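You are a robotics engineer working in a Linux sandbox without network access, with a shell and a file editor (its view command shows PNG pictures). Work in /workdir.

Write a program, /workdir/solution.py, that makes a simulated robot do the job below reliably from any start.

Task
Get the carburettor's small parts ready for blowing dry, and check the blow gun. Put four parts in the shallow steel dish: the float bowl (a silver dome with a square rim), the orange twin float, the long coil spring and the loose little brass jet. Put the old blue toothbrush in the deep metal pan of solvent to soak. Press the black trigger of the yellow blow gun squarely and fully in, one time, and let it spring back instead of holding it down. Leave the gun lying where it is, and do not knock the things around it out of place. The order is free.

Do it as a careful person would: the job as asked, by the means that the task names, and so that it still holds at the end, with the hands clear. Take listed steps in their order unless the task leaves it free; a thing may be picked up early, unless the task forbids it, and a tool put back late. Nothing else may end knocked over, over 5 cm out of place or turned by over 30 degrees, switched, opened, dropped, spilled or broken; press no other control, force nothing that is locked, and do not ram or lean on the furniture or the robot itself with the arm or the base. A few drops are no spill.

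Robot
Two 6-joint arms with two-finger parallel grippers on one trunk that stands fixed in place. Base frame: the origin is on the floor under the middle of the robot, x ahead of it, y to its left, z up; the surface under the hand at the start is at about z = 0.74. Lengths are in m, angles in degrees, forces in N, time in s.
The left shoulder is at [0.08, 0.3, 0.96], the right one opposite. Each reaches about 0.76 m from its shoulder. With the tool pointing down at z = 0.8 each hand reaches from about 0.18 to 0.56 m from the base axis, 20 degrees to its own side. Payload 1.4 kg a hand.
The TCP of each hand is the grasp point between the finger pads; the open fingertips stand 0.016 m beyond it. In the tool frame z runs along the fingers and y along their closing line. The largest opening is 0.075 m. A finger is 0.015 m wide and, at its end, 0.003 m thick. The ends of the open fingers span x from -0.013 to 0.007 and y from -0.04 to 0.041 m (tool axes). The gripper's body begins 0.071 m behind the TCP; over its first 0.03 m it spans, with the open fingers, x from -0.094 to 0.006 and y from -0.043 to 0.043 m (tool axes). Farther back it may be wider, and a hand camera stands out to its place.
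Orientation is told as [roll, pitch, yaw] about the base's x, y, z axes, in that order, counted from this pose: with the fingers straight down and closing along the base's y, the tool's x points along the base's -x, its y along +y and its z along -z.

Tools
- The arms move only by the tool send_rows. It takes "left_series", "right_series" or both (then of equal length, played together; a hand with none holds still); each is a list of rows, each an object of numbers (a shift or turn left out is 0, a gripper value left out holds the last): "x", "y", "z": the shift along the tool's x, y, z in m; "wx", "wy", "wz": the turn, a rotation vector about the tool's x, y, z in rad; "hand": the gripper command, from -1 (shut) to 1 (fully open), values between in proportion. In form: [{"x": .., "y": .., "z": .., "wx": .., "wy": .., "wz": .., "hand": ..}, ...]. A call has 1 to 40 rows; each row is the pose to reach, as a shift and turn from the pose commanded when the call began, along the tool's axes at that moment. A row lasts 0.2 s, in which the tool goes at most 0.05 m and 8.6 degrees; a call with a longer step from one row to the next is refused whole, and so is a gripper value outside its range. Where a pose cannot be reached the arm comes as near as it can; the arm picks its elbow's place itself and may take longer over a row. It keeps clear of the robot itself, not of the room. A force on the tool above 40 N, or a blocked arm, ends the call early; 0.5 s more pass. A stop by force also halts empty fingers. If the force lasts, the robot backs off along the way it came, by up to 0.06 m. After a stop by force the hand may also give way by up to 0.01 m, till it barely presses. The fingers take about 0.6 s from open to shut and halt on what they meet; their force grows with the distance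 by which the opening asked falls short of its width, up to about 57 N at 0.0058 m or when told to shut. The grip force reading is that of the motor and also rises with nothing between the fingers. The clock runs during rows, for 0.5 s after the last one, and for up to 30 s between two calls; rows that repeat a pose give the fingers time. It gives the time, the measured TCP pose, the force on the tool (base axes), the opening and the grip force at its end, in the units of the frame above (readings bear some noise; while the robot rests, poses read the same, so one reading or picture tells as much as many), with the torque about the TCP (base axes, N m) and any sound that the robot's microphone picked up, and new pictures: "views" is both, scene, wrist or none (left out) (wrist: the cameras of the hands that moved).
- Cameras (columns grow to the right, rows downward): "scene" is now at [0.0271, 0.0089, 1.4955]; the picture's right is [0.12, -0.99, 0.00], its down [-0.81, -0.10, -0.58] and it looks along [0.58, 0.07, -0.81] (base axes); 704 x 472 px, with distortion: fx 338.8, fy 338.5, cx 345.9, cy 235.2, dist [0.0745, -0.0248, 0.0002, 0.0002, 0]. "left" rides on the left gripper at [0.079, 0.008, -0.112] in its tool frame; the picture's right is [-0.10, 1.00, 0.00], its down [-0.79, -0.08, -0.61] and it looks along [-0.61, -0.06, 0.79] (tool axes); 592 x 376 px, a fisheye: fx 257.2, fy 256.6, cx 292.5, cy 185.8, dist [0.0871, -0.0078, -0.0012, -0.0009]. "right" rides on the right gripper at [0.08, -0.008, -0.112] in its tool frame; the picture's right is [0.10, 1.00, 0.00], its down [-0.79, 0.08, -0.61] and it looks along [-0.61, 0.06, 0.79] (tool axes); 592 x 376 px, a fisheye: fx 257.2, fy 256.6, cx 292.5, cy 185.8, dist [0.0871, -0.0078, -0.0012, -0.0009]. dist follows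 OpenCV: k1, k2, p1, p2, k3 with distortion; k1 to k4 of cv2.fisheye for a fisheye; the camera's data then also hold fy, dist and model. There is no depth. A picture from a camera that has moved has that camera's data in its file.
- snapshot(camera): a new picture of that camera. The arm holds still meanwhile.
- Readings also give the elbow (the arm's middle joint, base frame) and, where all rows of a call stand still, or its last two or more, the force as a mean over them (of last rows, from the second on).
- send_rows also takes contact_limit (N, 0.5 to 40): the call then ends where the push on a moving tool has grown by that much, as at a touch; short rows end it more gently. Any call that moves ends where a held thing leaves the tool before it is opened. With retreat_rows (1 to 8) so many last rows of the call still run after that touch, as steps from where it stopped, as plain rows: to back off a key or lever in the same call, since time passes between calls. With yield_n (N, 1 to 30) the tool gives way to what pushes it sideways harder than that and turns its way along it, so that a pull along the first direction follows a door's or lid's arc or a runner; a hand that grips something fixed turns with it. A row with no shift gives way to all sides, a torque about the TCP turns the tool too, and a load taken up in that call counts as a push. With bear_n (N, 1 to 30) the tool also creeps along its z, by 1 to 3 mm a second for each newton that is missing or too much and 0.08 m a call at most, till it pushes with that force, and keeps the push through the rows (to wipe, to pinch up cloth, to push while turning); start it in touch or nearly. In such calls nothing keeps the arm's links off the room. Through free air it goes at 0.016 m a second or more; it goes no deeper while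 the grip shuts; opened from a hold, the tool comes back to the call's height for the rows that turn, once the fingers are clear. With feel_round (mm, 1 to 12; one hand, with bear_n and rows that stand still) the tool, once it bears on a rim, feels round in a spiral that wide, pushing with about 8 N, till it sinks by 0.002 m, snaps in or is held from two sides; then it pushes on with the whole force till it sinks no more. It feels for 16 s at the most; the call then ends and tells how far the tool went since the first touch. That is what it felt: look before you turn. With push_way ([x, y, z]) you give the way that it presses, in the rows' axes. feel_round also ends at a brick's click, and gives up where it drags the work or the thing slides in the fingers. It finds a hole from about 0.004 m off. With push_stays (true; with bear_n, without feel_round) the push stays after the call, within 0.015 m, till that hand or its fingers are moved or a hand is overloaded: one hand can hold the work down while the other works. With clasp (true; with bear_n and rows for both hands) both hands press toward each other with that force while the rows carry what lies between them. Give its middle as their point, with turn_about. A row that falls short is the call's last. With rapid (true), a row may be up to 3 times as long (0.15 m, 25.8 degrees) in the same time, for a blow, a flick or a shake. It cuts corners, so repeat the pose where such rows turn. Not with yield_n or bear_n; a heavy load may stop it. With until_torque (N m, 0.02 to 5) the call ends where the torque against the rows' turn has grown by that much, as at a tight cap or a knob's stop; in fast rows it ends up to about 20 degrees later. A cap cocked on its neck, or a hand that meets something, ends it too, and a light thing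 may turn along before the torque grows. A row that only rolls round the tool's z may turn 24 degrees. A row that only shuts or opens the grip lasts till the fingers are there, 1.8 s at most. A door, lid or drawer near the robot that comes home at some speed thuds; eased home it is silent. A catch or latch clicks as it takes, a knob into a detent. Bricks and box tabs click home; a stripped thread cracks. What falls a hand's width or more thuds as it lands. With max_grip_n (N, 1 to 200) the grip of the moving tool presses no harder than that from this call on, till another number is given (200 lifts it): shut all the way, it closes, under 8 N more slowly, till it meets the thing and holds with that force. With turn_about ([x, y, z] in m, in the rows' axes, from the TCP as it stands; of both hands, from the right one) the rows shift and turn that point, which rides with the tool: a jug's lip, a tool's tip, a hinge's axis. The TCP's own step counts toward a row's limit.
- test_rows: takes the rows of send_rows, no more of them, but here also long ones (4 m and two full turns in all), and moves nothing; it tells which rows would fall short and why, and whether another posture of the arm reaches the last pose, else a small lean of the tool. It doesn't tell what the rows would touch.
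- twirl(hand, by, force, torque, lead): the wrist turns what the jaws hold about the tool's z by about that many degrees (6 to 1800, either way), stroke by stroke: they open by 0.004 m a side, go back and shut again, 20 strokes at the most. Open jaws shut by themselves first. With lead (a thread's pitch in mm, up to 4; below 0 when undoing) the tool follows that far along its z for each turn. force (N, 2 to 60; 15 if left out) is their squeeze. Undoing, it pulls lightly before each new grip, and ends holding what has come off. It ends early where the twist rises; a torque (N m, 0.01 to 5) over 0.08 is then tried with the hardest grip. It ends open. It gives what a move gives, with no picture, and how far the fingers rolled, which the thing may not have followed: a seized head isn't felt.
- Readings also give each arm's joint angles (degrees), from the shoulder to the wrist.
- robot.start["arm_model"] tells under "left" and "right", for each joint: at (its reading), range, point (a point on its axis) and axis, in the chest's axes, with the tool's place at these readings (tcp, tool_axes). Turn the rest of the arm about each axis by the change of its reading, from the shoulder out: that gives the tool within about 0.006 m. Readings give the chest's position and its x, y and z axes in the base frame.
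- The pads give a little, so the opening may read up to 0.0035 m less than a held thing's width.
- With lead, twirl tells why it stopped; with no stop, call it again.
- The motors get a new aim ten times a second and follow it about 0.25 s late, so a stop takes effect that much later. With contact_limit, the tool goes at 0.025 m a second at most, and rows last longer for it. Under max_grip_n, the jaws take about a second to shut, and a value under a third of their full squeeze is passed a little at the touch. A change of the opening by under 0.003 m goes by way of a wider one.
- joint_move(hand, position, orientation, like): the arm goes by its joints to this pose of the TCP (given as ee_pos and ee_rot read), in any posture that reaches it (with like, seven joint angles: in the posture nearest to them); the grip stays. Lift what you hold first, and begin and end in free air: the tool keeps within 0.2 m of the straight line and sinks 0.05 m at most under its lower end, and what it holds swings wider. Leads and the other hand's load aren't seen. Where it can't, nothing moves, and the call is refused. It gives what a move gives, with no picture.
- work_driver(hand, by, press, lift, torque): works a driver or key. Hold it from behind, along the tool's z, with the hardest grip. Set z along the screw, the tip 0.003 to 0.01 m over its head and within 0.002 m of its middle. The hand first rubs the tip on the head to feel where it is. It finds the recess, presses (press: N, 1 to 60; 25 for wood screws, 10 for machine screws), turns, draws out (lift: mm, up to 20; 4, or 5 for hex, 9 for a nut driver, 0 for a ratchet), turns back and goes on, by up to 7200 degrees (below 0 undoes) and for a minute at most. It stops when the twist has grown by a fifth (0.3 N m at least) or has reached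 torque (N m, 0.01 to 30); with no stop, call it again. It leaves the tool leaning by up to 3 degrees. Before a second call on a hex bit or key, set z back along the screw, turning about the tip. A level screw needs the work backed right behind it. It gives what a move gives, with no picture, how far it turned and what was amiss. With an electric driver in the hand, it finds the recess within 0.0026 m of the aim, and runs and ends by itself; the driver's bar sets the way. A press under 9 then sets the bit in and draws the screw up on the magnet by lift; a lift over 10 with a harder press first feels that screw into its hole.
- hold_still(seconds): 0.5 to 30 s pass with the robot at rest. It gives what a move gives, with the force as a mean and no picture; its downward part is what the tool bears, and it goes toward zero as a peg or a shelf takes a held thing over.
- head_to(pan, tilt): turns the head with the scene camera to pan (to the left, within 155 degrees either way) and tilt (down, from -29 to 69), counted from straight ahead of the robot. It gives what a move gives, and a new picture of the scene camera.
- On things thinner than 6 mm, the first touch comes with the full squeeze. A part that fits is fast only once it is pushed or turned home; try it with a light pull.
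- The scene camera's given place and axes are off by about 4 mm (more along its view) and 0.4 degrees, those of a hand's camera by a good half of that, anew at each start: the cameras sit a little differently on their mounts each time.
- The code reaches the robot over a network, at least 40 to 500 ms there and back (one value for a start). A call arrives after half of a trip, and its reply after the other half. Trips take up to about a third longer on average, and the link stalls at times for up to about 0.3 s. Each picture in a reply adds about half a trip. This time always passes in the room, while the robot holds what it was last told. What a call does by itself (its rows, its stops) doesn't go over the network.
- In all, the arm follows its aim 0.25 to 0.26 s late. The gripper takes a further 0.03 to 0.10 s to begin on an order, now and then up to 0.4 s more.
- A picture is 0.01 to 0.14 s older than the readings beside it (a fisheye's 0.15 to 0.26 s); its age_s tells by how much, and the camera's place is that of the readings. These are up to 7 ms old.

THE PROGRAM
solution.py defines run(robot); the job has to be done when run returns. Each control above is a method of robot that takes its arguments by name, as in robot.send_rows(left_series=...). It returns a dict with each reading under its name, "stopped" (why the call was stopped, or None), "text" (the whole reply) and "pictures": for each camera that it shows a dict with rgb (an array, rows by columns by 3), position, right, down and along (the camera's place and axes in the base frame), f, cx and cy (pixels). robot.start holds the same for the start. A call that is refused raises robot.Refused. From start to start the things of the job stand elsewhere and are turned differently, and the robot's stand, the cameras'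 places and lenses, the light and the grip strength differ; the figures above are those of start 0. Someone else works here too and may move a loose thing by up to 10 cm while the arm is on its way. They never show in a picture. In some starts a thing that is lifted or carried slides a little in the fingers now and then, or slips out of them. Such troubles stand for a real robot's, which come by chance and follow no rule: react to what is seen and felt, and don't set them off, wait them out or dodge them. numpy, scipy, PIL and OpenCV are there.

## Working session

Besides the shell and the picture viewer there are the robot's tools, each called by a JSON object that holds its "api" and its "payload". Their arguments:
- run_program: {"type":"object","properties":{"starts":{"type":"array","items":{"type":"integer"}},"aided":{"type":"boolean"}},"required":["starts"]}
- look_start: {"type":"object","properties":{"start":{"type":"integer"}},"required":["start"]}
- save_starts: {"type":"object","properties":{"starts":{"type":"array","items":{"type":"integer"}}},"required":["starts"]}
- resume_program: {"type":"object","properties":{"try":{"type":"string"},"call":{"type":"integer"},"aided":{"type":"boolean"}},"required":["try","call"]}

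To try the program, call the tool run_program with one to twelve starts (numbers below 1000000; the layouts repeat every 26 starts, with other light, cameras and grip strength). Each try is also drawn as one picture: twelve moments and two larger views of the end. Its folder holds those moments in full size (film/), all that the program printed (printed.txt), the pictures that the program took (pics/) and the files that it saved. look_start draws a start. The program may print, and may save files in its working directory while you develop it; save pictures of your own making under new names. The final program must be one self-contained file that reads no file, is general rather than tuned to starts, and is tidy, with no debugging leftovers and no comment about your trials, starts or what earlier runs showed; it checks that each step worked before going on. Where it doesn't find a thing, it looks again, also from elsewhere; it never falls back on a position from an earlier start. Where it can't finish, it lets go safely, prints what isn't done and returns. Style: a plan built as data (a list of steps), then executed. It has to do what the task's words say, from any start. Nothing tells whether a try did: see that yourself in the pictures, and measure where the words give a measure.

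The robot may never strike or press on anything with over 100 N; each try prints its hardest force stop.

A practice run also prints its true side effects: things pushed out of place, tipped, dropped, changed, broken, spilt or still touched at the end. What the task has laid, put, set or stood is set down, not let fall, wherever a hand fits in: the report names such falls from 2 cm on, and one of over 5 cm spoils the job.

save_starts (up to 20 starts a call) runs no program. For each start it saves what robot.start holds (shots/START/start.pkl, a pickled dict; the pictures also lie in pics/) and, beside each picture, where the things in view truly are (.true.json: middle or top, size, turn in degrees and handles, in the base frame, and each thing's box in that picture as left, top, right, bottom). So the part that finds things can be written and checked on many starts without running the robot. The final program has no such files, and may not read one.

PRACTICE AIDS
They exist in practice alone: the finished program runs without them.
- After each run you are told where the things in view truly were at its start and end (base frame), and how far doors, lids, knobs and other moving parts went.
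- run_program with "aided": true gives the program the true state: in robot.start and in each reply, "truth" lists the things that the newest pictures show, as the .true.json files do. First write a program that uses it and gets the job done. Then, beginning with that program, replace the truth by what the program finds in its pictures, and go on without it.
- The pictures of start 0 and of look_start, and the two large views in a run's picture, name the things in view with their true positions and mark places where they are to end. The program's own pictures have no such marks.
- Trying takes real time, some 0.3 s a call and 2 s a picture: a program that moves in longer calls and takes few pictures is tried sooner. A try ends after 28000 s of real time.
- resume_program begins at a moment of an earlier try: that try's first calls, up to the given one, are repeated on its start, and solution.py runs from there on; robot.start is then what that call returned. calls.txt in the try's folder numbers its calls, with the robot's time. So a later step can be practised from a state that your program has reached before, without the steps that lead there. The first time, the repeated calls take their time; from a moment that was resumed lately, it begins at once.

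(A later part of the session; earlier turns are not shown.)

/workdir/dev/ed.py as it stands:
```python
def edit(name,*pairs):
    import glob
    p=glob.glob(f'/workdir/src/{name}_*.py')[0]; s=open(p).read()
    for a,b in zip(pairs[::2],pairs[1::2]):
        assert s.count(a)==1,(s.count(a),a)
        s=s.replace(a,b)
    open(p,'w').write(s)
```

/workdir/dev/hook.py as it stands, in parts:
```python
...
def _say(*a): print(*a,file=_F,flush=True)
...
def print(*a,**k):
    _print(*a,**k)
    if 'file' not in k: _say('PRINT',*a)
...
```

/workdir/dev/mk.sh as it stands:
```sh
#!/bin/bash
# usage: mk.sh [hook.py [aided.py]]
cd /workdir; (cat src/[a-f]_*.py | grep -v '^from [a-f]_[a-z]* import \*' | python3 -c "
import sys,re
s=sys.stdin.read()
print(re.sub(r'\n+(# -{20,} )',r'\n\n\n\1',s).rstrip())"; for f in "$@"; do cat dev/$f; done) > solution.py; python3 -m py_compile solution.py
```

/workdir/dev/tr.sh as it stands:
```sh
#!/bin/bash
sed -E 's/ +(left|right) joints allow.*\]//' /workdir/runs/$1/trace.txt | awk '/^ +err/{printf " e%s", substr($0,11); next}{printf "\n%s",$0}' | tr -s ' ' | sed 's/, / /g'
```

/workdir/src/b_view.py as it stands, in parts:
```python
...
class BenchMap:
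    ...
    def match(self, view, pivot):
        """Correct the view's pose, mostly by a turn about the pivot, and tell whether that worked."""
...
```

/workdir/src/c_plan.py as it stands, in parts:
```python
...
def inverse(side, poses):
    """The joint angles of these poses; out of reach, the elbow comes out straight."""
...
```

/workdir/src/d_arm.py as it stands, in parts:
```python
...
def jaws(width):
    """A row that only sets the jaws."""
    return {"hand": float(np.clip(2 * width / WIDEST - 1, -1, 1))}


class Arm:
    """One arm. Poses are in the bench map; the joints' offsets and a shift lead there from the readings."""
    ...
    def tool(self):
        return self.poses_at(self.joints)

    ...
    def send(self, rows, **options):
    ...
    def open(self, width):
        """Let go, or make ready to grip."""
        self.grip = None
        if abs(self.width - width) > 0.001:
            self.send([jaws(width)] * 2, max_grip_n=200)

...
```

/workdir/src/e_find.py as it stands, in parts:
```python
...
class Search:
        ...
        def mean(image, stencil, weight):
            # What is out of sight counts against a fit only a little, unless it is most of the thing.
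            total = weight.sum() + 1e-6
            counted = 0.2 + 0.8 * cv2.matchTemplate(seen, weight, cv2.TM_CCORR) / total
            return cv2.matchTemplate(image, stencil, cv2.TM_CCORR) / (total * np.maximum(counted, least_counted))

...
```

```bash
cd /workdir; dev/tr.sh 014_start127 | sed -n '/STEP put the float bowl/,/^END/p' | cut -c1-130 | head -36; echo;  for r in runs/009* runs/01[034]*; do dev/tr.sh $(basename $r) | sed -n '/STEP put the jet/,/^END/p' | awk -v r=${r:14} '/^GRIP/{g=$4" "$5" "$6" "$7} /w0.00[0-9]* (1|2|3)[0-9]\./ && last !~ /w0.00/ {n=split(last,a,"e\\["); split(last,f,"F\\["); print r,g,$(NF-1),"e",a[2],"F",substr(f[2],1,index(f[2],"]"))} {last=$0}'; done
```

```text
STEP put the float bowl in the dish
GRIP bowl 0.8 right x-5 a-0+0 l10
GRIP bowl 0.8 right x-5 a-0+0 l10
 72 t227.9 r n20 [0.434 -0.2288 0.8184] F[-4.2 -1.3 1.3] w0.0749 0.1 e[-0.9 3.6 -2.1]
 look 20 True [-3.3 0.5 1.4] [-0.1 0.4 -0.1]
FIND bowl [ 0.441 -0.225] 48 f0.0 s1.73 [ 0. -0.]
 74 t231.6 r n5 [0.437 -0.2364 0.7885] F[-0.9 0.8 1.2] w0.0749 0.1 e[-1.4 -3.9 -0.2]
 look 21 True [-0.1 1.5 0.1] [0.1 0.1 0.3]
FIND bowl [ 0.442 -0.225] 49 f0.0 s1.55 [ 0. -0.]
 76 t235.2 r n3 [0.4393 -0.2319 0.7812] F[0.2 0.5 1.8] w0.0749 0.0 e[ 0.4 2.4 -0.2]
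 77 t236.3 r n3 [0.4377 -0.2358 0.7816] F[0.4 0.5 0.3] w0.0749 0.1 e[-1.2 -1.6 0.1]
 78 t237.5 r n3 [0.4396 -0.2324 0.781] F[1.5 1.0 0.1] w0.0749 0.1 e[ 0.7 1.9 -0.3]
 79 t238.7 r n3 [0.442 -0.2354 0.7736] F[-0.9 0.7 1.8] w0.0749 0.1 e[ 3.2 -1.2 4.6]
 80 t239.8 r n3 [0.4357 -0.2327 0.758] F[0.6 1.0 1.7] w0.0749 0.0 e[-3. 1.5 -5.4]
 81 t242.6 r n3 [0.4358 -0.2326 0.7579] F[1.6 -0.3 1.5] w0.0506 16.2
 82 t245.1 r n6 [0.434 -0.2316 0.7938] F[0.0 0.5 0.2] w0.0307 0.1 stopped in row 6 (right hand): the held thing left the tool; the
PRINT While trying to put the float bowl in the dish: the bowl is not in the fingers.
 83 t245.9 r n15 [0.4339 -0.2312 0.7939] F[0.3 -0.2 -0.5] w0.0208 0.1 stopped in row 1 (right hand): the held thing left the tool;
PRINT While trying to put the float bowl in the dish: the right arm was stopped: stopped in row 1 (right hand): the held thing lef
 84 t249.5 r n15 [0.4186 -0.2197 0.8617] F[0.9 -0.1 -1.1] w0.0 0.0 e[ 0.6 -0.5 0.4]
 85 t250.9 r n2 [0.4182 -0.2206 0.8624] F[-0.7 -0.1 -1.8] w0.0749 0.1
 look 22 True [ 0.4 -0.7 -0.8] [ 0.1 -0.3 -0.1]
FIND bowl [ 0.444 -0.226] 47 f0.0 s1.83 [ 8. -4.]
GRIP bowl 0.8 right x0 a-90+0 l10
GRIP bowl 0.8 right x0 a-90+0 l10
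 87 t257.3 r n14 [0.4436 -0.2271 0.8193] F[0.9 0.5 -1.6] w0.0749 0.2 e[-0.7 -0. -0.5]
 look 23 True [-1.6 -0.4 0.8] [ 0. -0. 0.3]
FIND bowl [ 0.444 -0.227] 46 f0.0 s1.73 [-0. -1.]
 89 t260.6 r n5 [0.4452 -0.2278 0.7887] F[-1.4 -0.5 0.7] w0.0749 0.0 e[-0.5 -0.1 0. ]
 look 24 True [-0.6 0. 0.1] [-0.1 -0.2 0. ]
FIND bowl [ 0.444 -0.227] 45 f0.0 s1.63 [-0. -0.]
 91 t263.8 r n3 [0.4459 -0.2269 0.7811] F[-0.8 0.2 1.5] w0.0749 0.0 e[-0. 0.8 -0.4]
 92 t264.9 r n3 [0.4474 -0.2283 0.7707] F[0.5 0.0 1.9] w0.0749 0.1 e[ 1.6 -0.6 1.5]
 93 t266.1 r n3 [0.4445 -0.2263 0.7627] F[0.4 -0.3 1.1] w0.0749 0.1 e[-1.3 1.4 -0.5]
 94 t268.9 r n3 [0.4433 -0.2268 0.7606] F[-2.6 -0.2 1.1] w0.0528 16.2
 95 t270.6 r n6 [0.4419 -0.2261 0.7998] F[1.5 -0.1 -3.2] w0.0528 16.2 e[-1.7 0.6 -1.5]

104 right x-11 a-0+0 l20 w0.0061 e  0.1 -0.8 2.4] F -1.2 -0.9 3.5]
104 right x-11 a-0+0 l20 0.7 e  F 
105 right x-10 a-0+0 l10 w0.0061 e -1.7 0.3 1. ] F -3.2 -5.9 2.7]
105 right x-10 a-0+0 l10 0.8 e  F 
106 right x3 a180-12 l30 w0.0061 e -0.5 -0.2 2.4] F -2.7 -5.1 2.6]
106 right x3 a180-12 l30 1.1 e  F 
108 right x-11 a-0+0 l20 w0.006 e 0.7 1.1 1.6] F 0.0 -0.1 2.0]
108 right x-11 a-0+0 l20 0.5 e  F 
109 right x-0 a180-12 l10 w0.006 e -0.6 -0.7 6.2] F 0.6 -0.4 5.4]
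109 right x-0 a180-12 l10 0.1 e  F 
110 right x-11 a-0+0 l20 w0.0061 e  0.1 -0.7 1.8] F -2.5 -3.6 1.6]
110 right x-11 a-0+0 l20 0.8 e  F 
111 right x-8 a-0+0 l-0 w0.0061 e -1.1 -0.1 0.8] F -2.8 -4.5 2.7]
111 right x-8 a-0+0 l-0 -1.6 e  F 
112 right x-0 a180-12 l10 w0.0067 e -0.8 -0. 1.9] F 2.7 3.7 4.2]
112 right x-0 a180-12 l10 -0.2 e  F 
113 right x-13 a-0+0 l30 w0.0061 e -1.4 0.2 1.1] F -0.8 -1.7 4.9]
113 right x-13 a-0+0 l30 0.6 e  F 
114 right x-8 a-0+0 l-0 w0.0062 e -1. -0.9 2.5] F -0.7 -2.2 3.4]
114 right x-8 a-0+0 l-0 0.6 e  F 
115 right x3 a180-24 l30 w0.0036 e -0.3 1.4 1.7] F -0.8 -2.2 2.5]
115 right x3 a180-24 l30 1. e  F 
116 right x3 a180-12 l30 w0.0062 e -0.5 0.6 2.5] F -1.7 -3.9 1.7]
116 right x3 a180-12 l30 1.5 e  F 
117 right x-2 a180-12 l-0 1.2 e  F 
118 right x-8 a-0+0 l-0 w0.007 e -0.4 -0.8 0.3] F 0.0 -1.8 2.1]
118 right x-8 a-0+0 l-0 -0.9 e  F 
119 right x-8 a-0+0 l-0 w0.0062 e  0.4 -1.8 2.1] F -3.8 -3.1 2.2]
119 right x-8 a-0+0 l-0 -0.4 e  F 
120 right x-13 a-0+0 l30 w0.0067 e -1.6 0.1 1.3] F 0.2 1.8 3.8]
120 right x-13 a-0+0 l30 0.7 e  F 
121 right x-2 a180+0 l-0 w0.0032 e 1.3 0.8 4. ] F -1.0 -1.2 1.8]
121 left x-8 a-0+0 l-0 w0.0067 e -0.8 -0.4 1.8] F 0.2 0.5 3.6]
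121 left x-8 a-0+0 l-0 2. e  F 
122 right x-2 a180+0 l-0 w0.0032 e -1.3 1.2 1.9] F -2.0 -4.2 3.4]
123 right x-11 a-0+0 l20 w0.0061 e -0.6 -0.2 2.5] F -2.6 -0.8 3.3]
123 right x-11 a-0+0 l20 1. e  F 
124 right x-11 a-0+0 l20 w0.0067 e -2.1 -1.3 2.5] F -1.2 -2.6 3.7]
125 left x-8 a-0+0 l-0 w0.0059 e -0.1 0.7 2.5] F -3.4 2.3 3.0]
125 left x-8 a-0+0 l-0 1.4 e  F 
126 right x-13 a-0+0 l30 w0.0061 e -0.4 -0.3 1.7] F -0.5 -2.2 3.9]
126 right x-13 a-0+0 l30 1. e  F 
127 right x-11 a-0+0 l20 w0.0061 e -0.1 1.5 1.5] F -0.1 0.6 4.1]
127 right x-11 a-0+0 l20 1. e  F 
128 right x-6 a-0+12 l-10 40 e  0.9 -0.1 2.4] F -0.4 -2.3 3.6]
128 right x-6 a-0+12 l-10 1.2 e  F 
129 right x-0 a180-12 l10 w0.0068 e -1.1 -0.2 6.9] F -0.6 -1.1 7.0]
2 right x3 a180-12 l30 w0.0035 e -1.6 0.3 1.7] F -3.4 -3.5 3.1]
2 right x3 a180+0 l30 w0.0035 e -2.3 0.5 2.1] F -4.0 -6.4 2.2]
2 right x3 a180+0 l30 2.1 e  F 
119 right x-8 a-0+0 l-0 w0.0062 e 0. 0.5 5.9] F 0.1 -1.2 4.3]
119 right x-8 a-0+0 l-0 -1. e  F 
124 right x-11 a-0+0 l20 w0.0059 e 0.1 1.6 2.4] F 0.9 -0.4 4.1]
124 right x-11 a-0+0 l20 3.4 e  F 
127 right x-10 a-0+0 l10 w0.0061 e -0.5 1.3 1.6] F 1.2 0.2 3.2]
127 right x-10 a-0+0 l10 1.3 e  F 
128 left x3 a180+24 l30 w0.0034 e -0.9 -0.8 2.2] F 0.9 1.3 4.7]
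128 left x3 a180+0 l30 w0.0034 e 0.3 1.1 2.2] F -2.7 1.9 3.4]
128 left x3 a180+0 l30 3.9 e  F 
130 right x-11 a-0+0 l20 w0.006 e -0.3 0.1 2.8] F -2.4 -5.5 3.4]
130 right x-11 a-0+0 l20 0. e  F 
131 right x-11 a-0+0 l20 w0.0062 e -0.1 0.8 2.1] F -2.8 -4.2 1.8]
131 right x-11 a-0+0 l20 2.3 e  F 
132 right x3 a180-12 l30 w0.006 e 1.4 1.3 6.2] F -0.7 -0.3 4.3]
132 right x3 a180-12 l30 -0.3 e  F 
17 right x-8 a-0+0 l-0 w0.006 e -1.6 -2.5 -0.1] F 0.0 -2.0 3.5]
17 right x-8 a-0+0 l-0 1.5 e  F 
```

```bash
cd /workdir; python3 - <<'E'
import glob,re,numpy as np
P={}
for f in glob.glob('runs/009*/trace.txt')+glob.glob('runs/01[034]*/trace.txt'):
    seq=[];step=''
    def flush(kind):
        if len(seq)>=3 and kind=='pick' and ('bowl' in step or 'trigger' in step or 'twin' in step):
            P.setdefault('6->final',[]).append((seq[-2],seq[-1])); P.setdefault('18->6',[]).append((seq[-3],seq[-2]))
            if len(seq)>3: P.setdefault('18->18',[]).append((seq[0],seq[1]))
            P.setdefault('25->18',[]).append((prev,seq[0]))
    prev=None;lastfind=''
    for l in open(f):
        if l.startswith('STEP'): step=l
        if l.startswith('FIND'): lastfind=l; prev=seq[-1] if seq else None; seq=[];pend=0
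        elif 'err' in l[:12]: seq.append(np.array(re.search(r'\[(.*)\]',l)[1].split(),float)); pend=0
        elif re.match(r'  \d+ t',l):
            if seq and pend and 'f0.0 ' in lastfind and not re.search('dish|pan',lastfind) and prev is not None: flush('pick'); lastfind=''
            pend=1
for k,v in P.items():
    a,b=map(np.array,zip(*v)); ok=np.abs(b[:,2])<9; a,b=a[ok],b[ok]
    print(k,len(a),'mean',a.mean(0).round(1),b.mean(0).round(1),'rms',np.sqrt((b**2).mean(0)).round(1),'k',((a*b).sum(0)/(a*a).sum(0)).round(2),'resid',np.sqrt(((b-a*(a*b).sum(0)/(a*a).sum(0))**2).mean(0)).round(1))
E
```

```text
6->final 111 mean [0.5 0.1 1. ] [-0.1  0.  -0.2] rms [1.3 1.2 1.3] k [-0.29 -0.71 -0.17] resid [1.2 0.8 1.2]
18->6 110 mean [-0.2  0.1 -0.1] [0.5 0.1 0.9] rms [1.5 1.2 2.3] k [-0.2  -0.85 -0.18] resid [1.5 0.8 2.3]
25->18 112 mean [-0.3  0.3 -0.4] [-0.5  0.  -0.6] rms [1.3 1.2 1.6] k [ 0.02 -0.31  0.12] resid [1.3 0.9 1.6]
18->18 28 mean [-0.9 -0.  -1.2] [ 0.1  0.1 -0.3] rms [1.7 1.6 1.8] k [-0.36 -0.76 -0.05] resid [1.6 0.9 1.7]
```

```bash
cd /workdir/dev; python3 - <<'E'
from ed import edit
edit('d',
'''        if self.grip and (self.width < max(0.002, self.grip.width / 4) or "left the tool" in str(stopped)):
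''','''        if stopped and self.grip:
            # Empty fingers take a while to shut.
            self.reply = self.robot.hold_still(seconds=5)
        if self.grip and self.width < max(0.002, self.grip.width / 4):
''',
'''            self.amiss += np.clip(inverse(self.side, self.command) - self.joints - self.lead - self.amiss, -0.015, 0.015)
''','''            short = inverse(self.side, self.command) - self.joints - self.lead - self.amiss
            self.amiss += MADE_UP * np.clip(short, -0.015, 0.015)
''',
'''RAISES = ''','''# The share of each joint's remaining miss that the next move makes up for.
MADE_UP = np.array([0.45, 0.8, 0.8, 0.8, 0.6, 0.8])
RAISES = ''')
edit('c','''[(-0.005, 0, 48, 0.007, 0.026, -0.002, 0), (-0.005, 0, 36,''','''[(-0.0075, 0, 48, 0.007, 0.026, -0.002, 0), (-0.0075, 0, 36,''')
E
cat > drop.py <<'E'

# development only: let each thing go once on its way, to try the recovery
_dropped=set(); _rng=np.random.default_rng(); _travel=Arm.travel; _follow=Arm.follow
def _dropping(a,goal,things):
    if a.grip and a.grip.name not in _dropped:
        _dropped.add(a.grip.name)
        def part(a,stations,pace,to_touch=False):
            Arm.follow=_follow
            path=a.path(stations,pace); k=int(len(path)*(_rng.uniform(.1,.4) if a.grip.name=='brush' else _rng.uniform(.6,1)))
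            _follow(a,[stations[0],path[k]],pace); _say('PRINT : DROP',a.grip.name,np.round(a.tool[:3,3],3))
            a.robot.send_rows(**{f'{a.side}_series':[jaws(a.width+.012)]*2}); a.send([jaws(0)]*8)
        Arm.follow=part
    _travel(a,goal,things)
Arm.travel=_dropping
E
cd ..; dev/mk.sh hook.py drop.py
```

```text
(no output)
```

{"api": "run_program", "payload": {"starts": [1,3,6,7,10,12], "aided": true}}

```text
start 1: the program ran to its end; ended at 668 s after 235 calls; force stops 0; side effects: float was dropped, not set down; float bowl was let fall 5 cm into its place; twin float was let fall 8 cm into its place; picture: runs/015_start1/film.png
truly, at the start (base frame, m): float bowl middle [0.42, -0.23, 0.76], turned -90.0 degrees; steel parts dish middle [0.45, -0.08, 0.761], turned -90.0 degrees; twin float middle [0.58, -0.197, 0.749], turned -90.0 degrees; slide spring middle [0.34, -0.16, 0.748], turned 0.0 degrees; main jet middle [0.346, 0.03, 0.743], turned -90.0 degrees; old toothbrush middle [0.6, 0.2, 0.748], turned 0.0 degrees; wash pan middle [0.65, -0.02, 0.791], turned -90.0 degrees; blow gun trigger middle [0.414, 0.138, 0.75], turned to -0.0 degrees (shut 0.0, open 18.0); blow gun middle [0.4, 0.119, 0.75], turned -91.0 degrees; vice jaw middle [0.21, 0.53, 0.81], slid to 0.0 (shut 0.0, open 0.08); vice screw bar middle [0.135, 0.53, 0.786], turned to 0.0 degrees (shut 0.0, open 200.0); fallen leaf middle [0.255, -0.158, 0.742], turned -125.0 degrees
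truly, at the end (base frame, m): float bowl middle [0.459, -0.056, 0.774], turned 119.0 degrees; steel parts dish middle [0.446, -0.075, 0.761], turned -91.0 degrees; twin float middle [0.479, -0.1, 0.771], turned -89.0 degrees; slide spring middle [0.434, -0.11, 0.762], turned -33.0 degrees; main jet middle [0.4, -0.072, 0.757], turned -169.0 degrees; old toothbrush middle [0.648, -0.016, 0.788], turned -91.0 degrees; wash pan middle [0.65, -0.02, 0.791], turned -90.0 degrees; blow gun trigger middle [0.415, 0.14, 0.75], turned to -0.0 degrees (shut 0.0, open 18.0); vice jaw middle [0.21, 0.53, 0.81], slid to 0.0 (shut 0.0, open 0.08); fallen leaf middle [0.255, -0.158, 0.742], turned -125.0 degrees; blow gun middle [0.401, 0.121, 0.75], turned -91.0 degrees; sweet wrapper middle [0.533, -0.241, 0.74], its own corners [[0.511, -0.244, 0.74], [0.549, -0.255, 0.74], [0.554, -0.238, 0.74], [0.516, -0.226, 0.74]], 100% lying open
truly, parts that move: blow gun trigger turns from 0 (shut) to 18 (open) degrees: -0 at the start, -0 to -0 on the way, -0 at the end; vice jaw slides from 0 (shut) to 80 (open) mm: 0 at the start, 0 to 0 on the way, 0 at the end; vice screw bar turns from 0 (shut) to 200 (open) degrees: 0 at the start, 0 to 0 on the way, 0 at the end
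While trying to put the toothbrush in the solvent: the brush is not in the fingers.
While trying to put the float bowl in the dish: the bowl is not in the fingers.
While trying to put the twin float in the dish: the float is not in the fingers.
While trying to put the spring in the dish: the spring is not in the fingers.
While trying to put the jet in the dish: the jet is not in the fingers.
While trying to put the jet in the dish: the jet sits oddly in the fingers.
All done.

start 3: the program ran to its end; ended at 2991 s after 903 calls; force stops 0; side effects: float was dropped, not set down; twin float was let fall 5 cm into its place; main jet was let fall 4 cm into its place; picture: runs/015_start3/film.png
truly, at the start (base frame, m): float bowl middle [0.259, -0.178, 0.76], turned -65.0 degrees; steel parts dish middle [0.4, -0.03, 0.761], turned -90.0 degrees; twin float middle [0.613, -0.243, 0.749], turned 49.0 degrees; slide spring middle [0.357, -0.176, 0.748], turned -21.0 degrees; main jet middle [0.296, 0.08, 0.743], turned -90.0 degrees; old toothbrush middle [0.534, 0.256, 0.748], turned 9.0 degrees; wash pan middle [0.69, -0.009, 0.791], turned 79.0 degrees; blow gun trigger middle [0.364, 0.188, 0.75], turned to -0.0 degrees (shut 0.0, open 18.0); blow gun middle [0.35, 0.169, 0.75], turned -91.0 degrees; pebble middle [0.462, -0.203, 0.742], turned -40.0 degrees; sweet wrapper middle [0.483, -0.191, 0.74], its own corners [[0.461, -0.194, 0.74], [0.499, -0.205, 0.74], [0.505, -0.188, 0.74], [0.466, -0.176, 0.74]], 100% lying open; fallen leaf middle [0.205, -0.108, 0.742], turned -125.0 degrees; fallen leaf middle [0.27, -0.02, 0.742], turned 153.0 degrees; vice jaw middle [0.16, 0.58, 0.81], slid to 0.0 (shut 0.0, open 0.08); bottle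 cap middle [0.82, 0.25, 0.933], turned -90.0 degrees; solvent bottle middle [0.82, 0.25, 0.839], turned -90.0 degrees
truly, at the end (base frame, m): float bowl middle [0.416, -0.062, 0.769], turned 134.0 degrees; steel parts dish middle [0.4, -0.03, 0.761], turned -90.0 degrees; twin float middle [0.456, -0.021, 0.776], turned -97.0 degrees; slide spring middle [0.359, -0.035, 0.762], turned 90.0 degrees; old toothbrush middle [0.687, -0.011, 0.788], turned 27.0 degrees; wash pan middle [0.69, -0.009, 0.791], turned 79.0 degrees; blow gun trigger middle [0.364, 0.191, 0.75], turned to -0.0 degrees (shut 0.0, open 18.0); vice jaw middle [0.16, 0.58, 0.81], slid to 0.0 (shut 0.0, open 0.08); blow gun middle [0.349, 0.172, 0.75], turned -93.0 degrees; fallen leaf middle [0.205, -0.108, 0.742], turned -125.0 degrees; pebble middle [0.462, -0.203, 0.742], turned -40.0 degrees; sweet wrapper middle [0.483, -0.191, 0.74], its own corners [[0.461, -0.194, 0.74], [0.499, -0.205, 0.74], [0.505, -0.188, 0.74], [0.466, -0.176, 0.74]], 100% lying open
truly, parts that move: blow gun trigger turns from 0 (shut) to 18 (open) degrees: -0 at the start, -0 to -0 on the way, -0 at the end; vice jaw slides from 0 (shut) to 80 (open) mm: 0 at the start, 0 to 0 on the way, 0 at the end; vice screw bar turns from 0 (shut) to 200 (open) degrees: 0 at the start, 0 to 0 on the way, 0 at the end
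While trying to put the toothbrush in the solvent: the brush is not in the fingers.
While trying to put the float bowl in the dish: the bowl is not in the fingers.
While trying to put the float bowl in the dish: the bowl is not to be seen.
While trying to put the float bowl in the dish: the bowl is not in the fingers.
While trying to put the float bowl in the dish: the bowl is not in the fingers.
While trying to put the float bowl in the dish: the bowl is not to be seen.
While trying to put the float bowl in the dish: the bowl is not in the fingers.
While trying to put the twin float in the dish: the float is not in the fingers.
While trying to put the twin float in the dish: the float is not to be seen.
While trying to put the twin float in the dish: the float is not to be seen.
While trying to put the twin float in the dish: the float is not to be seen.
While trying to put the twin float in the dish: the float is not to be seen.
While trying to put the twin float in the dish: the float is not to be seen.
While trying to put the spring in the dish: the spring is not in the fingers.
While trying to put the jet in the dish: the jet is not in the fingers.
While trying to put the jet in the dish: the jet is not to be seen.
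While trying to put the jet in the dish: the jet is not to be seen.
While trying to put the jet in the dish: the jet is not to be seen.
While trying to put the jet in the dish: the jet is not to be seen.
While trying to put the jet in the dish: the jet is not to be seen.
Not done: put the float bowl in the dish; put the twin float in the dish; put the jet in the dish.

start 6: the program ran to its end; ended at 750 s after 359 calls; force stops 0; side effects: parts dish was pushed out of place; parts dish is still touched; picture: runs/015_start6/film.png
truly, at the start (base frame, m): float bowl middle [0.42, -0.23, 0.76], turned -90.0 degrees; steel parts dish middle [0.45, -0.08, 0.761], turned -90.0 degrees; twin float middle [0.58, -0.197, 0.749], turned -90.0 degrees; slide spring middle [0.34, -0.16, 0.748], turned 0.0 degrees; main jet middle [0.346, 0.03, 0.743], turned -90.0 degrees; old toothbrush middle [0.6, 0.2, 0.748], turned 0.0 degrees; wash pan middle [0.65, -0.02, 0.791], turned -90.0 degrees; blow gun trigger middle [0.414, 0.138, 0.75], turned to -0.0 degrees (shut 0.0, open 18.0); blow gun middle [0.4, 0.119, 0.75], turned -91.0 degrees; vice jaw middle [0.21, 0.53, 0.81], slid to 0.0 (shut 0.0, open 0.08); vice screw bar middle [0.135, 0.53, 0.786], turned to 0.0 degrees (shut 0.0, open 200.0); fallen leaf middle [0.255, -0.158, 0.742], turned -125.0 degrees
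truly, at the end (base frame, m): float bowl middle [0.527, -0.06, 0.77], turned -90.0 degrees; steel parts dish middle [0.494, -0.066, 0.779], turned -119.0 degrees; twin float middle [0.56, -0.106, 0.771], turned 177.0 degrees; slide spring middle [0.495, -0.045, 0.774], turned 86.0 degrees; main jet middle [0.346, 0.03, 0.743], turned -90.0 degrees; old toothbrush middle [0.649, -0.022, 0.788], turned 39.0 degrees; wash pan middle [0.651, -0.02, 0.791], turned -90.0 degrees; blow gun trigger middle [0.416, 0.142, 0.75], turned to -0.0 degrees (shut 0.0, open 18.0); fallen leaf middle [0.326, -0.069, 0.742], turned 138.0 degrees; sweet wrapper middle [0.533, -0.241, 0.74], its own corners [[0.511, -0.244, 0.74], [0.549, -0.255, 0.74], [0.554, -0.238, 0.74], [0.516, -0.226, 0.74]], 100% lying open; fallen leaf middle [0.255, -0.158, 0.742], turned -125.0 degrees; vice jaw middle [0.21, 0.53, 0.81], slid to 0.0 (shut 0.0, open 0.08); vice screw bar middle [0.135, 0.53, 0.786], turned to 0.0 degrees (shut 0.0, open 200.0); blow gun middle [0.401, 0.123, 0.75], turned -92.0 degrees
truly, parts that move: blow gun trigger turns from 0 (shut) to 18 (open) degrees: -0 at the start, -0 to -0 on the way, -0 at the end; vice jaw slides from 0 (shut) to 80 (open) mm: 0 at the start, 0 to 0 on the way, 0 at the end; vice screw bar turns from 0 (shut) to 200 (open) degrees: 0 at the start, 0 to 0 on the way, 0 at the end
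her than a row can; nothing moved.
While trying to take the hands clear: row 1 steps farther than a row can; nothing moved.
While trying to free the hands: row 1 steps farther than a row can; nothing moved.
While trying to free the hands: row 1 steps farther than a row can; nothing moved.
While trying to free the hands: row 1 steps farther than a row can; nothing moved.
While trying to free the hands: row 1 steps farther than a row can; nothing moved.
While trying to free the hands: row 1 steps farther than a row can; nothing moved.
While trying to free the hands: row 1 steps farther than a row can; nothing moved.
While trying to take the hands clear: row 1 steps farther than a row can; nothing moved.
While trying to free the hands: row 1 steps farther than a row can; nothing moved.
While trying to free the hands: row 1 steps farther than a row can; nothing moved.
While trying to free the hands: row 1 steps farther than a row can; nothing moved.
While trying to free the hands: row 1 steps farther than a row can; nothing moved.
While trying to free the hands: row 1 steps farther than a row can; nothing moved.
While trying to free the hands: row 1 steps farther than a row can; nothing moved.
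While trying to take the hands clear: row 1 steps farther than a row can; nothing moved.
While trying to free the hands: row 1 steps farther than a row can; nothing moved.
While trying to free the hands: row 1 steps farther than a row can; nothing moved.
While trying to free the hands: row 1 steps farther than a row can; nothing moved.
While trying to free the hands: row 1 steps farther than a row can; nothing moved.
While trying to free the hands: row 1 steps farther than a row can; nothing moved.
While trying to free the hands: row 1 steps farther than a row can; nothing moved.
While trying to take the hands clear: row 1 steps farther than a row can; nothing moved.
While trying to free the hands: row 1 steps farther than a row can; nothing moved.
While trying to free the hands: row 1 steps farther than a row can; nothing moved.
While trying to free the hands: row 1 steps farther than a row can; nothing moved.
While trying to free the hands: row 1 steps farther than a row can; nothing moved.
While trying to free the hands: row 1 steps farther than a row can; nothing moved.
While trying to free the hands: row 1 steps farther than a row can; nothing moved.
Not done: put the twin float in the dish; put the spring in the dish; put the jet in the dish; take the hands clear.

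start 7: the program ran to its end; ended at 1032 s after 340 calls; force stops 0; side effects: parts dish was pushed out of place; main jet was dropped, not set down; main jet was let fall 5 cm into its place; picture: runs/015_start7/film.png
truly, at the start (base frame, m): float bowl middle [0.274, -0.193, 0.76], turned -177.0 degrees; steel parts dish middle [0.4, -0.03, 0.761], turned -90.0 degrees; twin float middle [0.587, -0.265, 0.749], turned 172.0 degrees; slide spring middle [0.393, -0.21, 0.748], turned -13.0 degrees; main jet middle [0.296, 0.08, 0.743], turned -90.0 degrees; old toothbrush middle [0.51, 0.192, 0.748], turned -50.0 degrees; wash pan middle [0.682, -0.054, 0.791], turned -110.0 degrees; blow gun trigger middle [0.364, 0.188, 0.75], turned to -0.0 degrees (shut 0.0, open 18.0); fallen leaf middle [0.205, -0.108, 0.742], turned -125.0 degrees; blow gun middle [0.35, 0.169, 0.75], turned -91.0 degrees; fallen leaf middle [0.27, -0.02, 0.742], turned 153.0 degrees; sweet wrapper middle [0.483, -0.191, 0.74], its own corners [[0.461, -0.194, 0.74], [0.499, -0.205, 0.74], [0.504, -0.188, 0.74], [0.466, -0.176, 0.74]], 100% lying open; vice jaw middle [0.16, 0.58, 0.81], slid to 0.0 (shut 0.0, open 0.08); vice screw bar middle [0.085, 0.58, 0.786], turned to 0.0 degrees (shut 0.0, open 200.0)
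truly, at the end (base frame, m): float bowl middle [0.434, 0.003, 0.774], turned 95.0 degrees; steel parts dish middle [0.408, 0.0, 0.761], turned -57.0 degrees; twin float middle [0.385, -0.005, 0.763], turned 71.0 degrees; slide spring middle [0.379, -0.033, 0.762], turned -41.0 degrees; main jet middle [0.361, 0.025, 0.757], turned 149.0 degrees; old toothbrush middle [0.675, -0.05, 0.789], turned -89.0 degrees; wash pan middle [0.682, -0.054, 0.791], turned -110.0 degrees; blow gun trigger middle [0.364, 0.19, 0.75], turned to -0.0 degrees (shut 0.0, open 18.0); vice jaw middle [0.16, 0.58, 0.81], slid to 0.0 (shut 0.0, open 0.08); blow gun middle [0.35, 0.171, 0.75], turned -92.0 degrees; fallen leaf middle [0.205, -0.108, 0.742], turned -125.0 degrees; pebble middle [0.462, -0.203, 0.742], turned -40.0 degrees; sweet wrapper middle [0.483, -0.191, 0.74], its own corners [[0.461, -0.194, 0.74], [0.499, -0.205, 0.74], [0.504, -0.188, 0.74], [0.466, -0.176, 0.74]], 100% lying open
truly, parts that move: blow gun trigger turns from 0 (shut) to 18 (open) degrees: -0 at the start, -0 to -0 on the way, -0 at the end; vice jaw slides from 0 (shut) to 80 (open) mm: 0 at the start, 0 to 0 on the way, 0 at the end; vice screw bar turns from 0 (shut) to 200 (open) degrees: 0 at the start, 0 to 0 on the way, 0 at the end
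While trying to put the toothbrush in the solvent: the brush is not in the fingers.
While trying to put the float bowl in the dish: the bowl is not in the fingers.
While trying to put the twin float in the dish: the float is not in the fingers.
While trying to put the spring in the dish: the spring is not in the fingers.
While trying to put the jet in the dish: the jet sits oddly in the fingers.
While trying to put the jet in the dish: the jet is not in the fingers.
While trying to put the jet in the dish: the fingers have come down on something.
While trying to put the jet in the dish: the fingers have come down on something.
While trying to put the jet in the dish: the jet is not where it was.
While trying to put the jet in the dish: the jet is not to be seen.
Not done: put the jet in the dish.

start 10: the program ran to its end; ended at 695 s after 245 calls; force stops 0; side effects: float bowl was dropped, not set down; float was dropped, not set down; float bowl was let fall 6 cm into its place; twin float was let fall 6 cm into its place; picture: runs/015_start10/film.png
truly, at the start (base frame, m): float bowl middle [0.345, -0.235, 0.76], turned -102.0 degrees; steel parts dish middle [0.4, -0.08, 0.761], turned -90.0 degrees; twin float middle [0.589, -0.328, 0.749], turned 104.0 degrees; slide spring middle [0.252, -0.147, 0.748], turned 118.0 degrees; main jet middle [0.296, 0.03, 0.743], turned -90.0 degrees; old toothbrush middle [0.596, 0.158, 0.748], turned -31.0 degrees; wash pan middle [0.687, -0.075, 0.791], turned 169.0 degrees; blow gun trigger middle [0.364, 0.138, 0.75], turned to -0.0 degrees (shut 0.0, open 18.0); fallen leaf middle [0.205, -0.158, 0.742], turned -125.0 degrees; fallen leaf middle [0.27, -0.07, 0.742], turned 153.0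 degrees; blow gun middle [0.35, 0.119, 0.75], turned -91.0 degrees; vice jaw middle [0.16, 0.53, 0.81], slid to 0.0 (shut 0.0, open 0.08); sweet wrapper middle [0.483, -0.241, 0.74], its own corners [[0.461, -0.244, 0.74], [0.499, -0.255, 0.74], [0.504, -0.238, 0.74], [0.466, -0.226, 0.74]], 100% lying open; vice screw bar middle [0.085, 0.53, 0.786], turned to 0.0 degrees (shut 0.0, open 200.0)
truly, at the end (base frame, m): float bowl middle [0.393, -0.059, 0.774], turned 29.0 degrees; steel parts dish middle [0.4, -0.08, 0.761], turned -90.0 degrees; twin float middle [0.488, -0.115, 0.749], turned 118.0 degrees; slide spring middle [0.438, -0.098, 0.762], turned -120.0 degrees; main jet middle [0.207, 0.042, 0.743], turned -91.0 degrees; old toothbrush middle [0.686, -0.072, 0.79], turned -68.0 degrees; wash pan middle [0.687, -0.075, 0.791], turned 169.0 degrees; blow gun trigger middle [0.365, 0.141, 0.75], turned to -0.0 degrees (shut 0.0, open 18.0); vice jaw middle [0.16, 0.53, 0.81], slid to 0.0 (shut 0.0, open 0.08); fallen leaf middle [0.205, -0.158, 0.742], turned -125.0 degrees; blow gun middle [0.35, 0.122, 0.75], turned -92.0 degrees; pebble middle [0.462, -0.253, 0.742], turned -40.0 degrees; sweet wrapper middle [0.483, -0.241, 0.74], its own corners [[0.461, -0.244, 0.74], [0.499, -0.255, 0.74], [0.504, -0.238, 0.74], [0.466, -0.226, 0.74]], 100% lying open; fallen leaf middle [0.27, -0.07, 0.742], turned 153.0 degrees
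truly, parts that move: blow gun trigger turns from 0 (shut) to 18 (open) degrees: -0 at the start, -0 to -0 on the way, -0 at the end; vice jaw slides from 0 (shut) to 80 (open) mm: 0 at the start, 0 to 0 on the way, 0 at the end; vice screw bar turns from 0 (shut) to 200 (open) degrees: 0 at the start, 0 to 0 on the way, 0 at the end
While trying to put the toothbrush in the solvent: the brush is not in the fingers.
While trying to put the float bowl in the dish: the bowl is not in the fingers.
While trying to put the twin float in the dish: the float is not in the fingers.
While trying to put the twin float in the dish: the fingers have come down on something.
While trying to put the twin float in the dish: the float is not where it was.
While trying to put the twin float in the dish: the float is not where it was.
While trying to put the twin float in the dish: the float is not where it was.
While trying to put the twin float in the dish: the float is not where it was.
While trying to put the spring in the dish: the spring is not in the fingers.
While trying to put the jet in the dish: the jet is not where it was.
While trying to put the jet in the dish: the jet is not where it was.
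While trying to put the jet in the dish: the jet is not where it was.
While trying to put the jet in the dish: the jet is not where it was.
While trying to put the jet in the dish: the jet is not where it was.
While trying to put the jet in the dish: the jet is not where it was.
Not done: put the twin float in the dish; put the jet in the dish.

start 12: the program ran to its end; ended at 811 s after 256 calls; force stops 0; side effects: float bowl was let fall 5 cm into its place; slide spring was let fall 5 cm into its place; main jet was let fall 4 cm into its place; picture: runs/015_start12/film.png
truly, at the start (base frame, m): float bowl middle [0.32, -0.18, 0.76], turned -90.0 degrees; steel parts dish middle [0.35, -0.03, 0.761], turned -90.0 degrees; twin float middle [0.48, -0.146, 0.749], turned -90.0 degrees; slide spring middle [0.24, -0.11, 0.748], turned 0.0 degrees; main jet middle [0.246, 0.08, 0.743], turned -90.0 degrees; old toothbrush middle [0.5, 0.25, 0.748], turned 0.0 degrees; wash pan middle [0.55, 0.03, 0.791], turned -90.0 degrees; blow gun trigger middle [0.314, 0.188, 0.75], turned to -0.0 degrees (shut 0.0, open 18.0); pebble middle [0.412, -0.203, 0.742], turned -40.0 degrees; sweet wrapper middle [0.433, -0.191, 0.74], its own corners [[0.411, -0.194, 0.74], [0.449, -0.205, 0.74], [0.455, -0.188, 0.74], [0.416, -0.176, 0.74]], 100% lying open; blow gun middle [0.3, 0.169, 0.75], turned -91.0 degrees; fallen leaf middle [0.22, -0.02, 0.742], turned 153.0 degrees; fallen leaf middle [0.155, -0.108, 0.742], turned -125.0 degrees
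truly, at the end (base frame, m): float bowl middle [0.352, -0.035, 0.774], turned 67.0 degrees; steel parts dish middle [0.347, -0.022, 0.761], turned -81.0 degrees; twin float middle [0.302, -0.046, 0.774], turned 28.0 degrees; slide spring middle [0.331, -0.065, 0.764], turned 159.0 degrees; main jet middle [0.306, -0.015, 0.757], turned 96.0 degrees; old toothbrush middle [0.549, 0.027, 0.791], turned 49.0 degrees; wash pan middle [0.55, 0.03, 0.791], turned -90.0 degrees; blow gun trigger middle [0.314, 0.192, 0.75], turned to -0.0 degrees (shut 0.0, open 18.0); vice jaw middle [0.11, 0.58, 0.81], slid to 0.0 (shut 0.0, open 0.08); vice screw bar middle [0.035, 0.58, 0.786], turned to 0.0 degrees (shut 0.0, open 200.0); blow gun middle [0.299, 0.173, 0.75], turned -93.0 degrees; pebble middle [0.412, -0.203, 0.742], turned -40.0 degrees; sweet wrapper middle [0.433, -0.191, 0.74], its own corners [[0.411, -0.194, 0.74], [0.449, -0.205, 0.74], [0.455, -0.188, 0.74], [0.416, -0.176, 0.74]], 100% lying open; fallen leaf middle [0.155, -0.108, 0.742], turned -125.0 degrees
truly, parts that move: blow gun trigger turns from 0 (shut) to 18 (open) degrees: -0 at the start, -0 to -0 on the way, -0 at the end; vice jaw slides from 0 (shut) to 80 (open) mm: 0 at the start, 0 to 0 on the way, 0 at the end; vice screw bar turns from 0 (shut) to 200 (open) degrees: 0 at the start, 0 to 0 on the way, 0 at the end
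While trying to put the toothbrush in the solvent: the brush is not in the fingers.
While trying to put the float bowl in the dish: the bowl is not in the fingers.
While trying to put the twin float in the dish: the float is not in the fingers.
While trying to put the spring in the dish: the spring is not in the fingers.
While trying to put the jet in the dish: the jet is not in the fingers.
While trying to put the jet in the dish: the jet sits oddly in the fingers.
While trying to put the jet in the dish: the fingers have come down on something.
All done.
```

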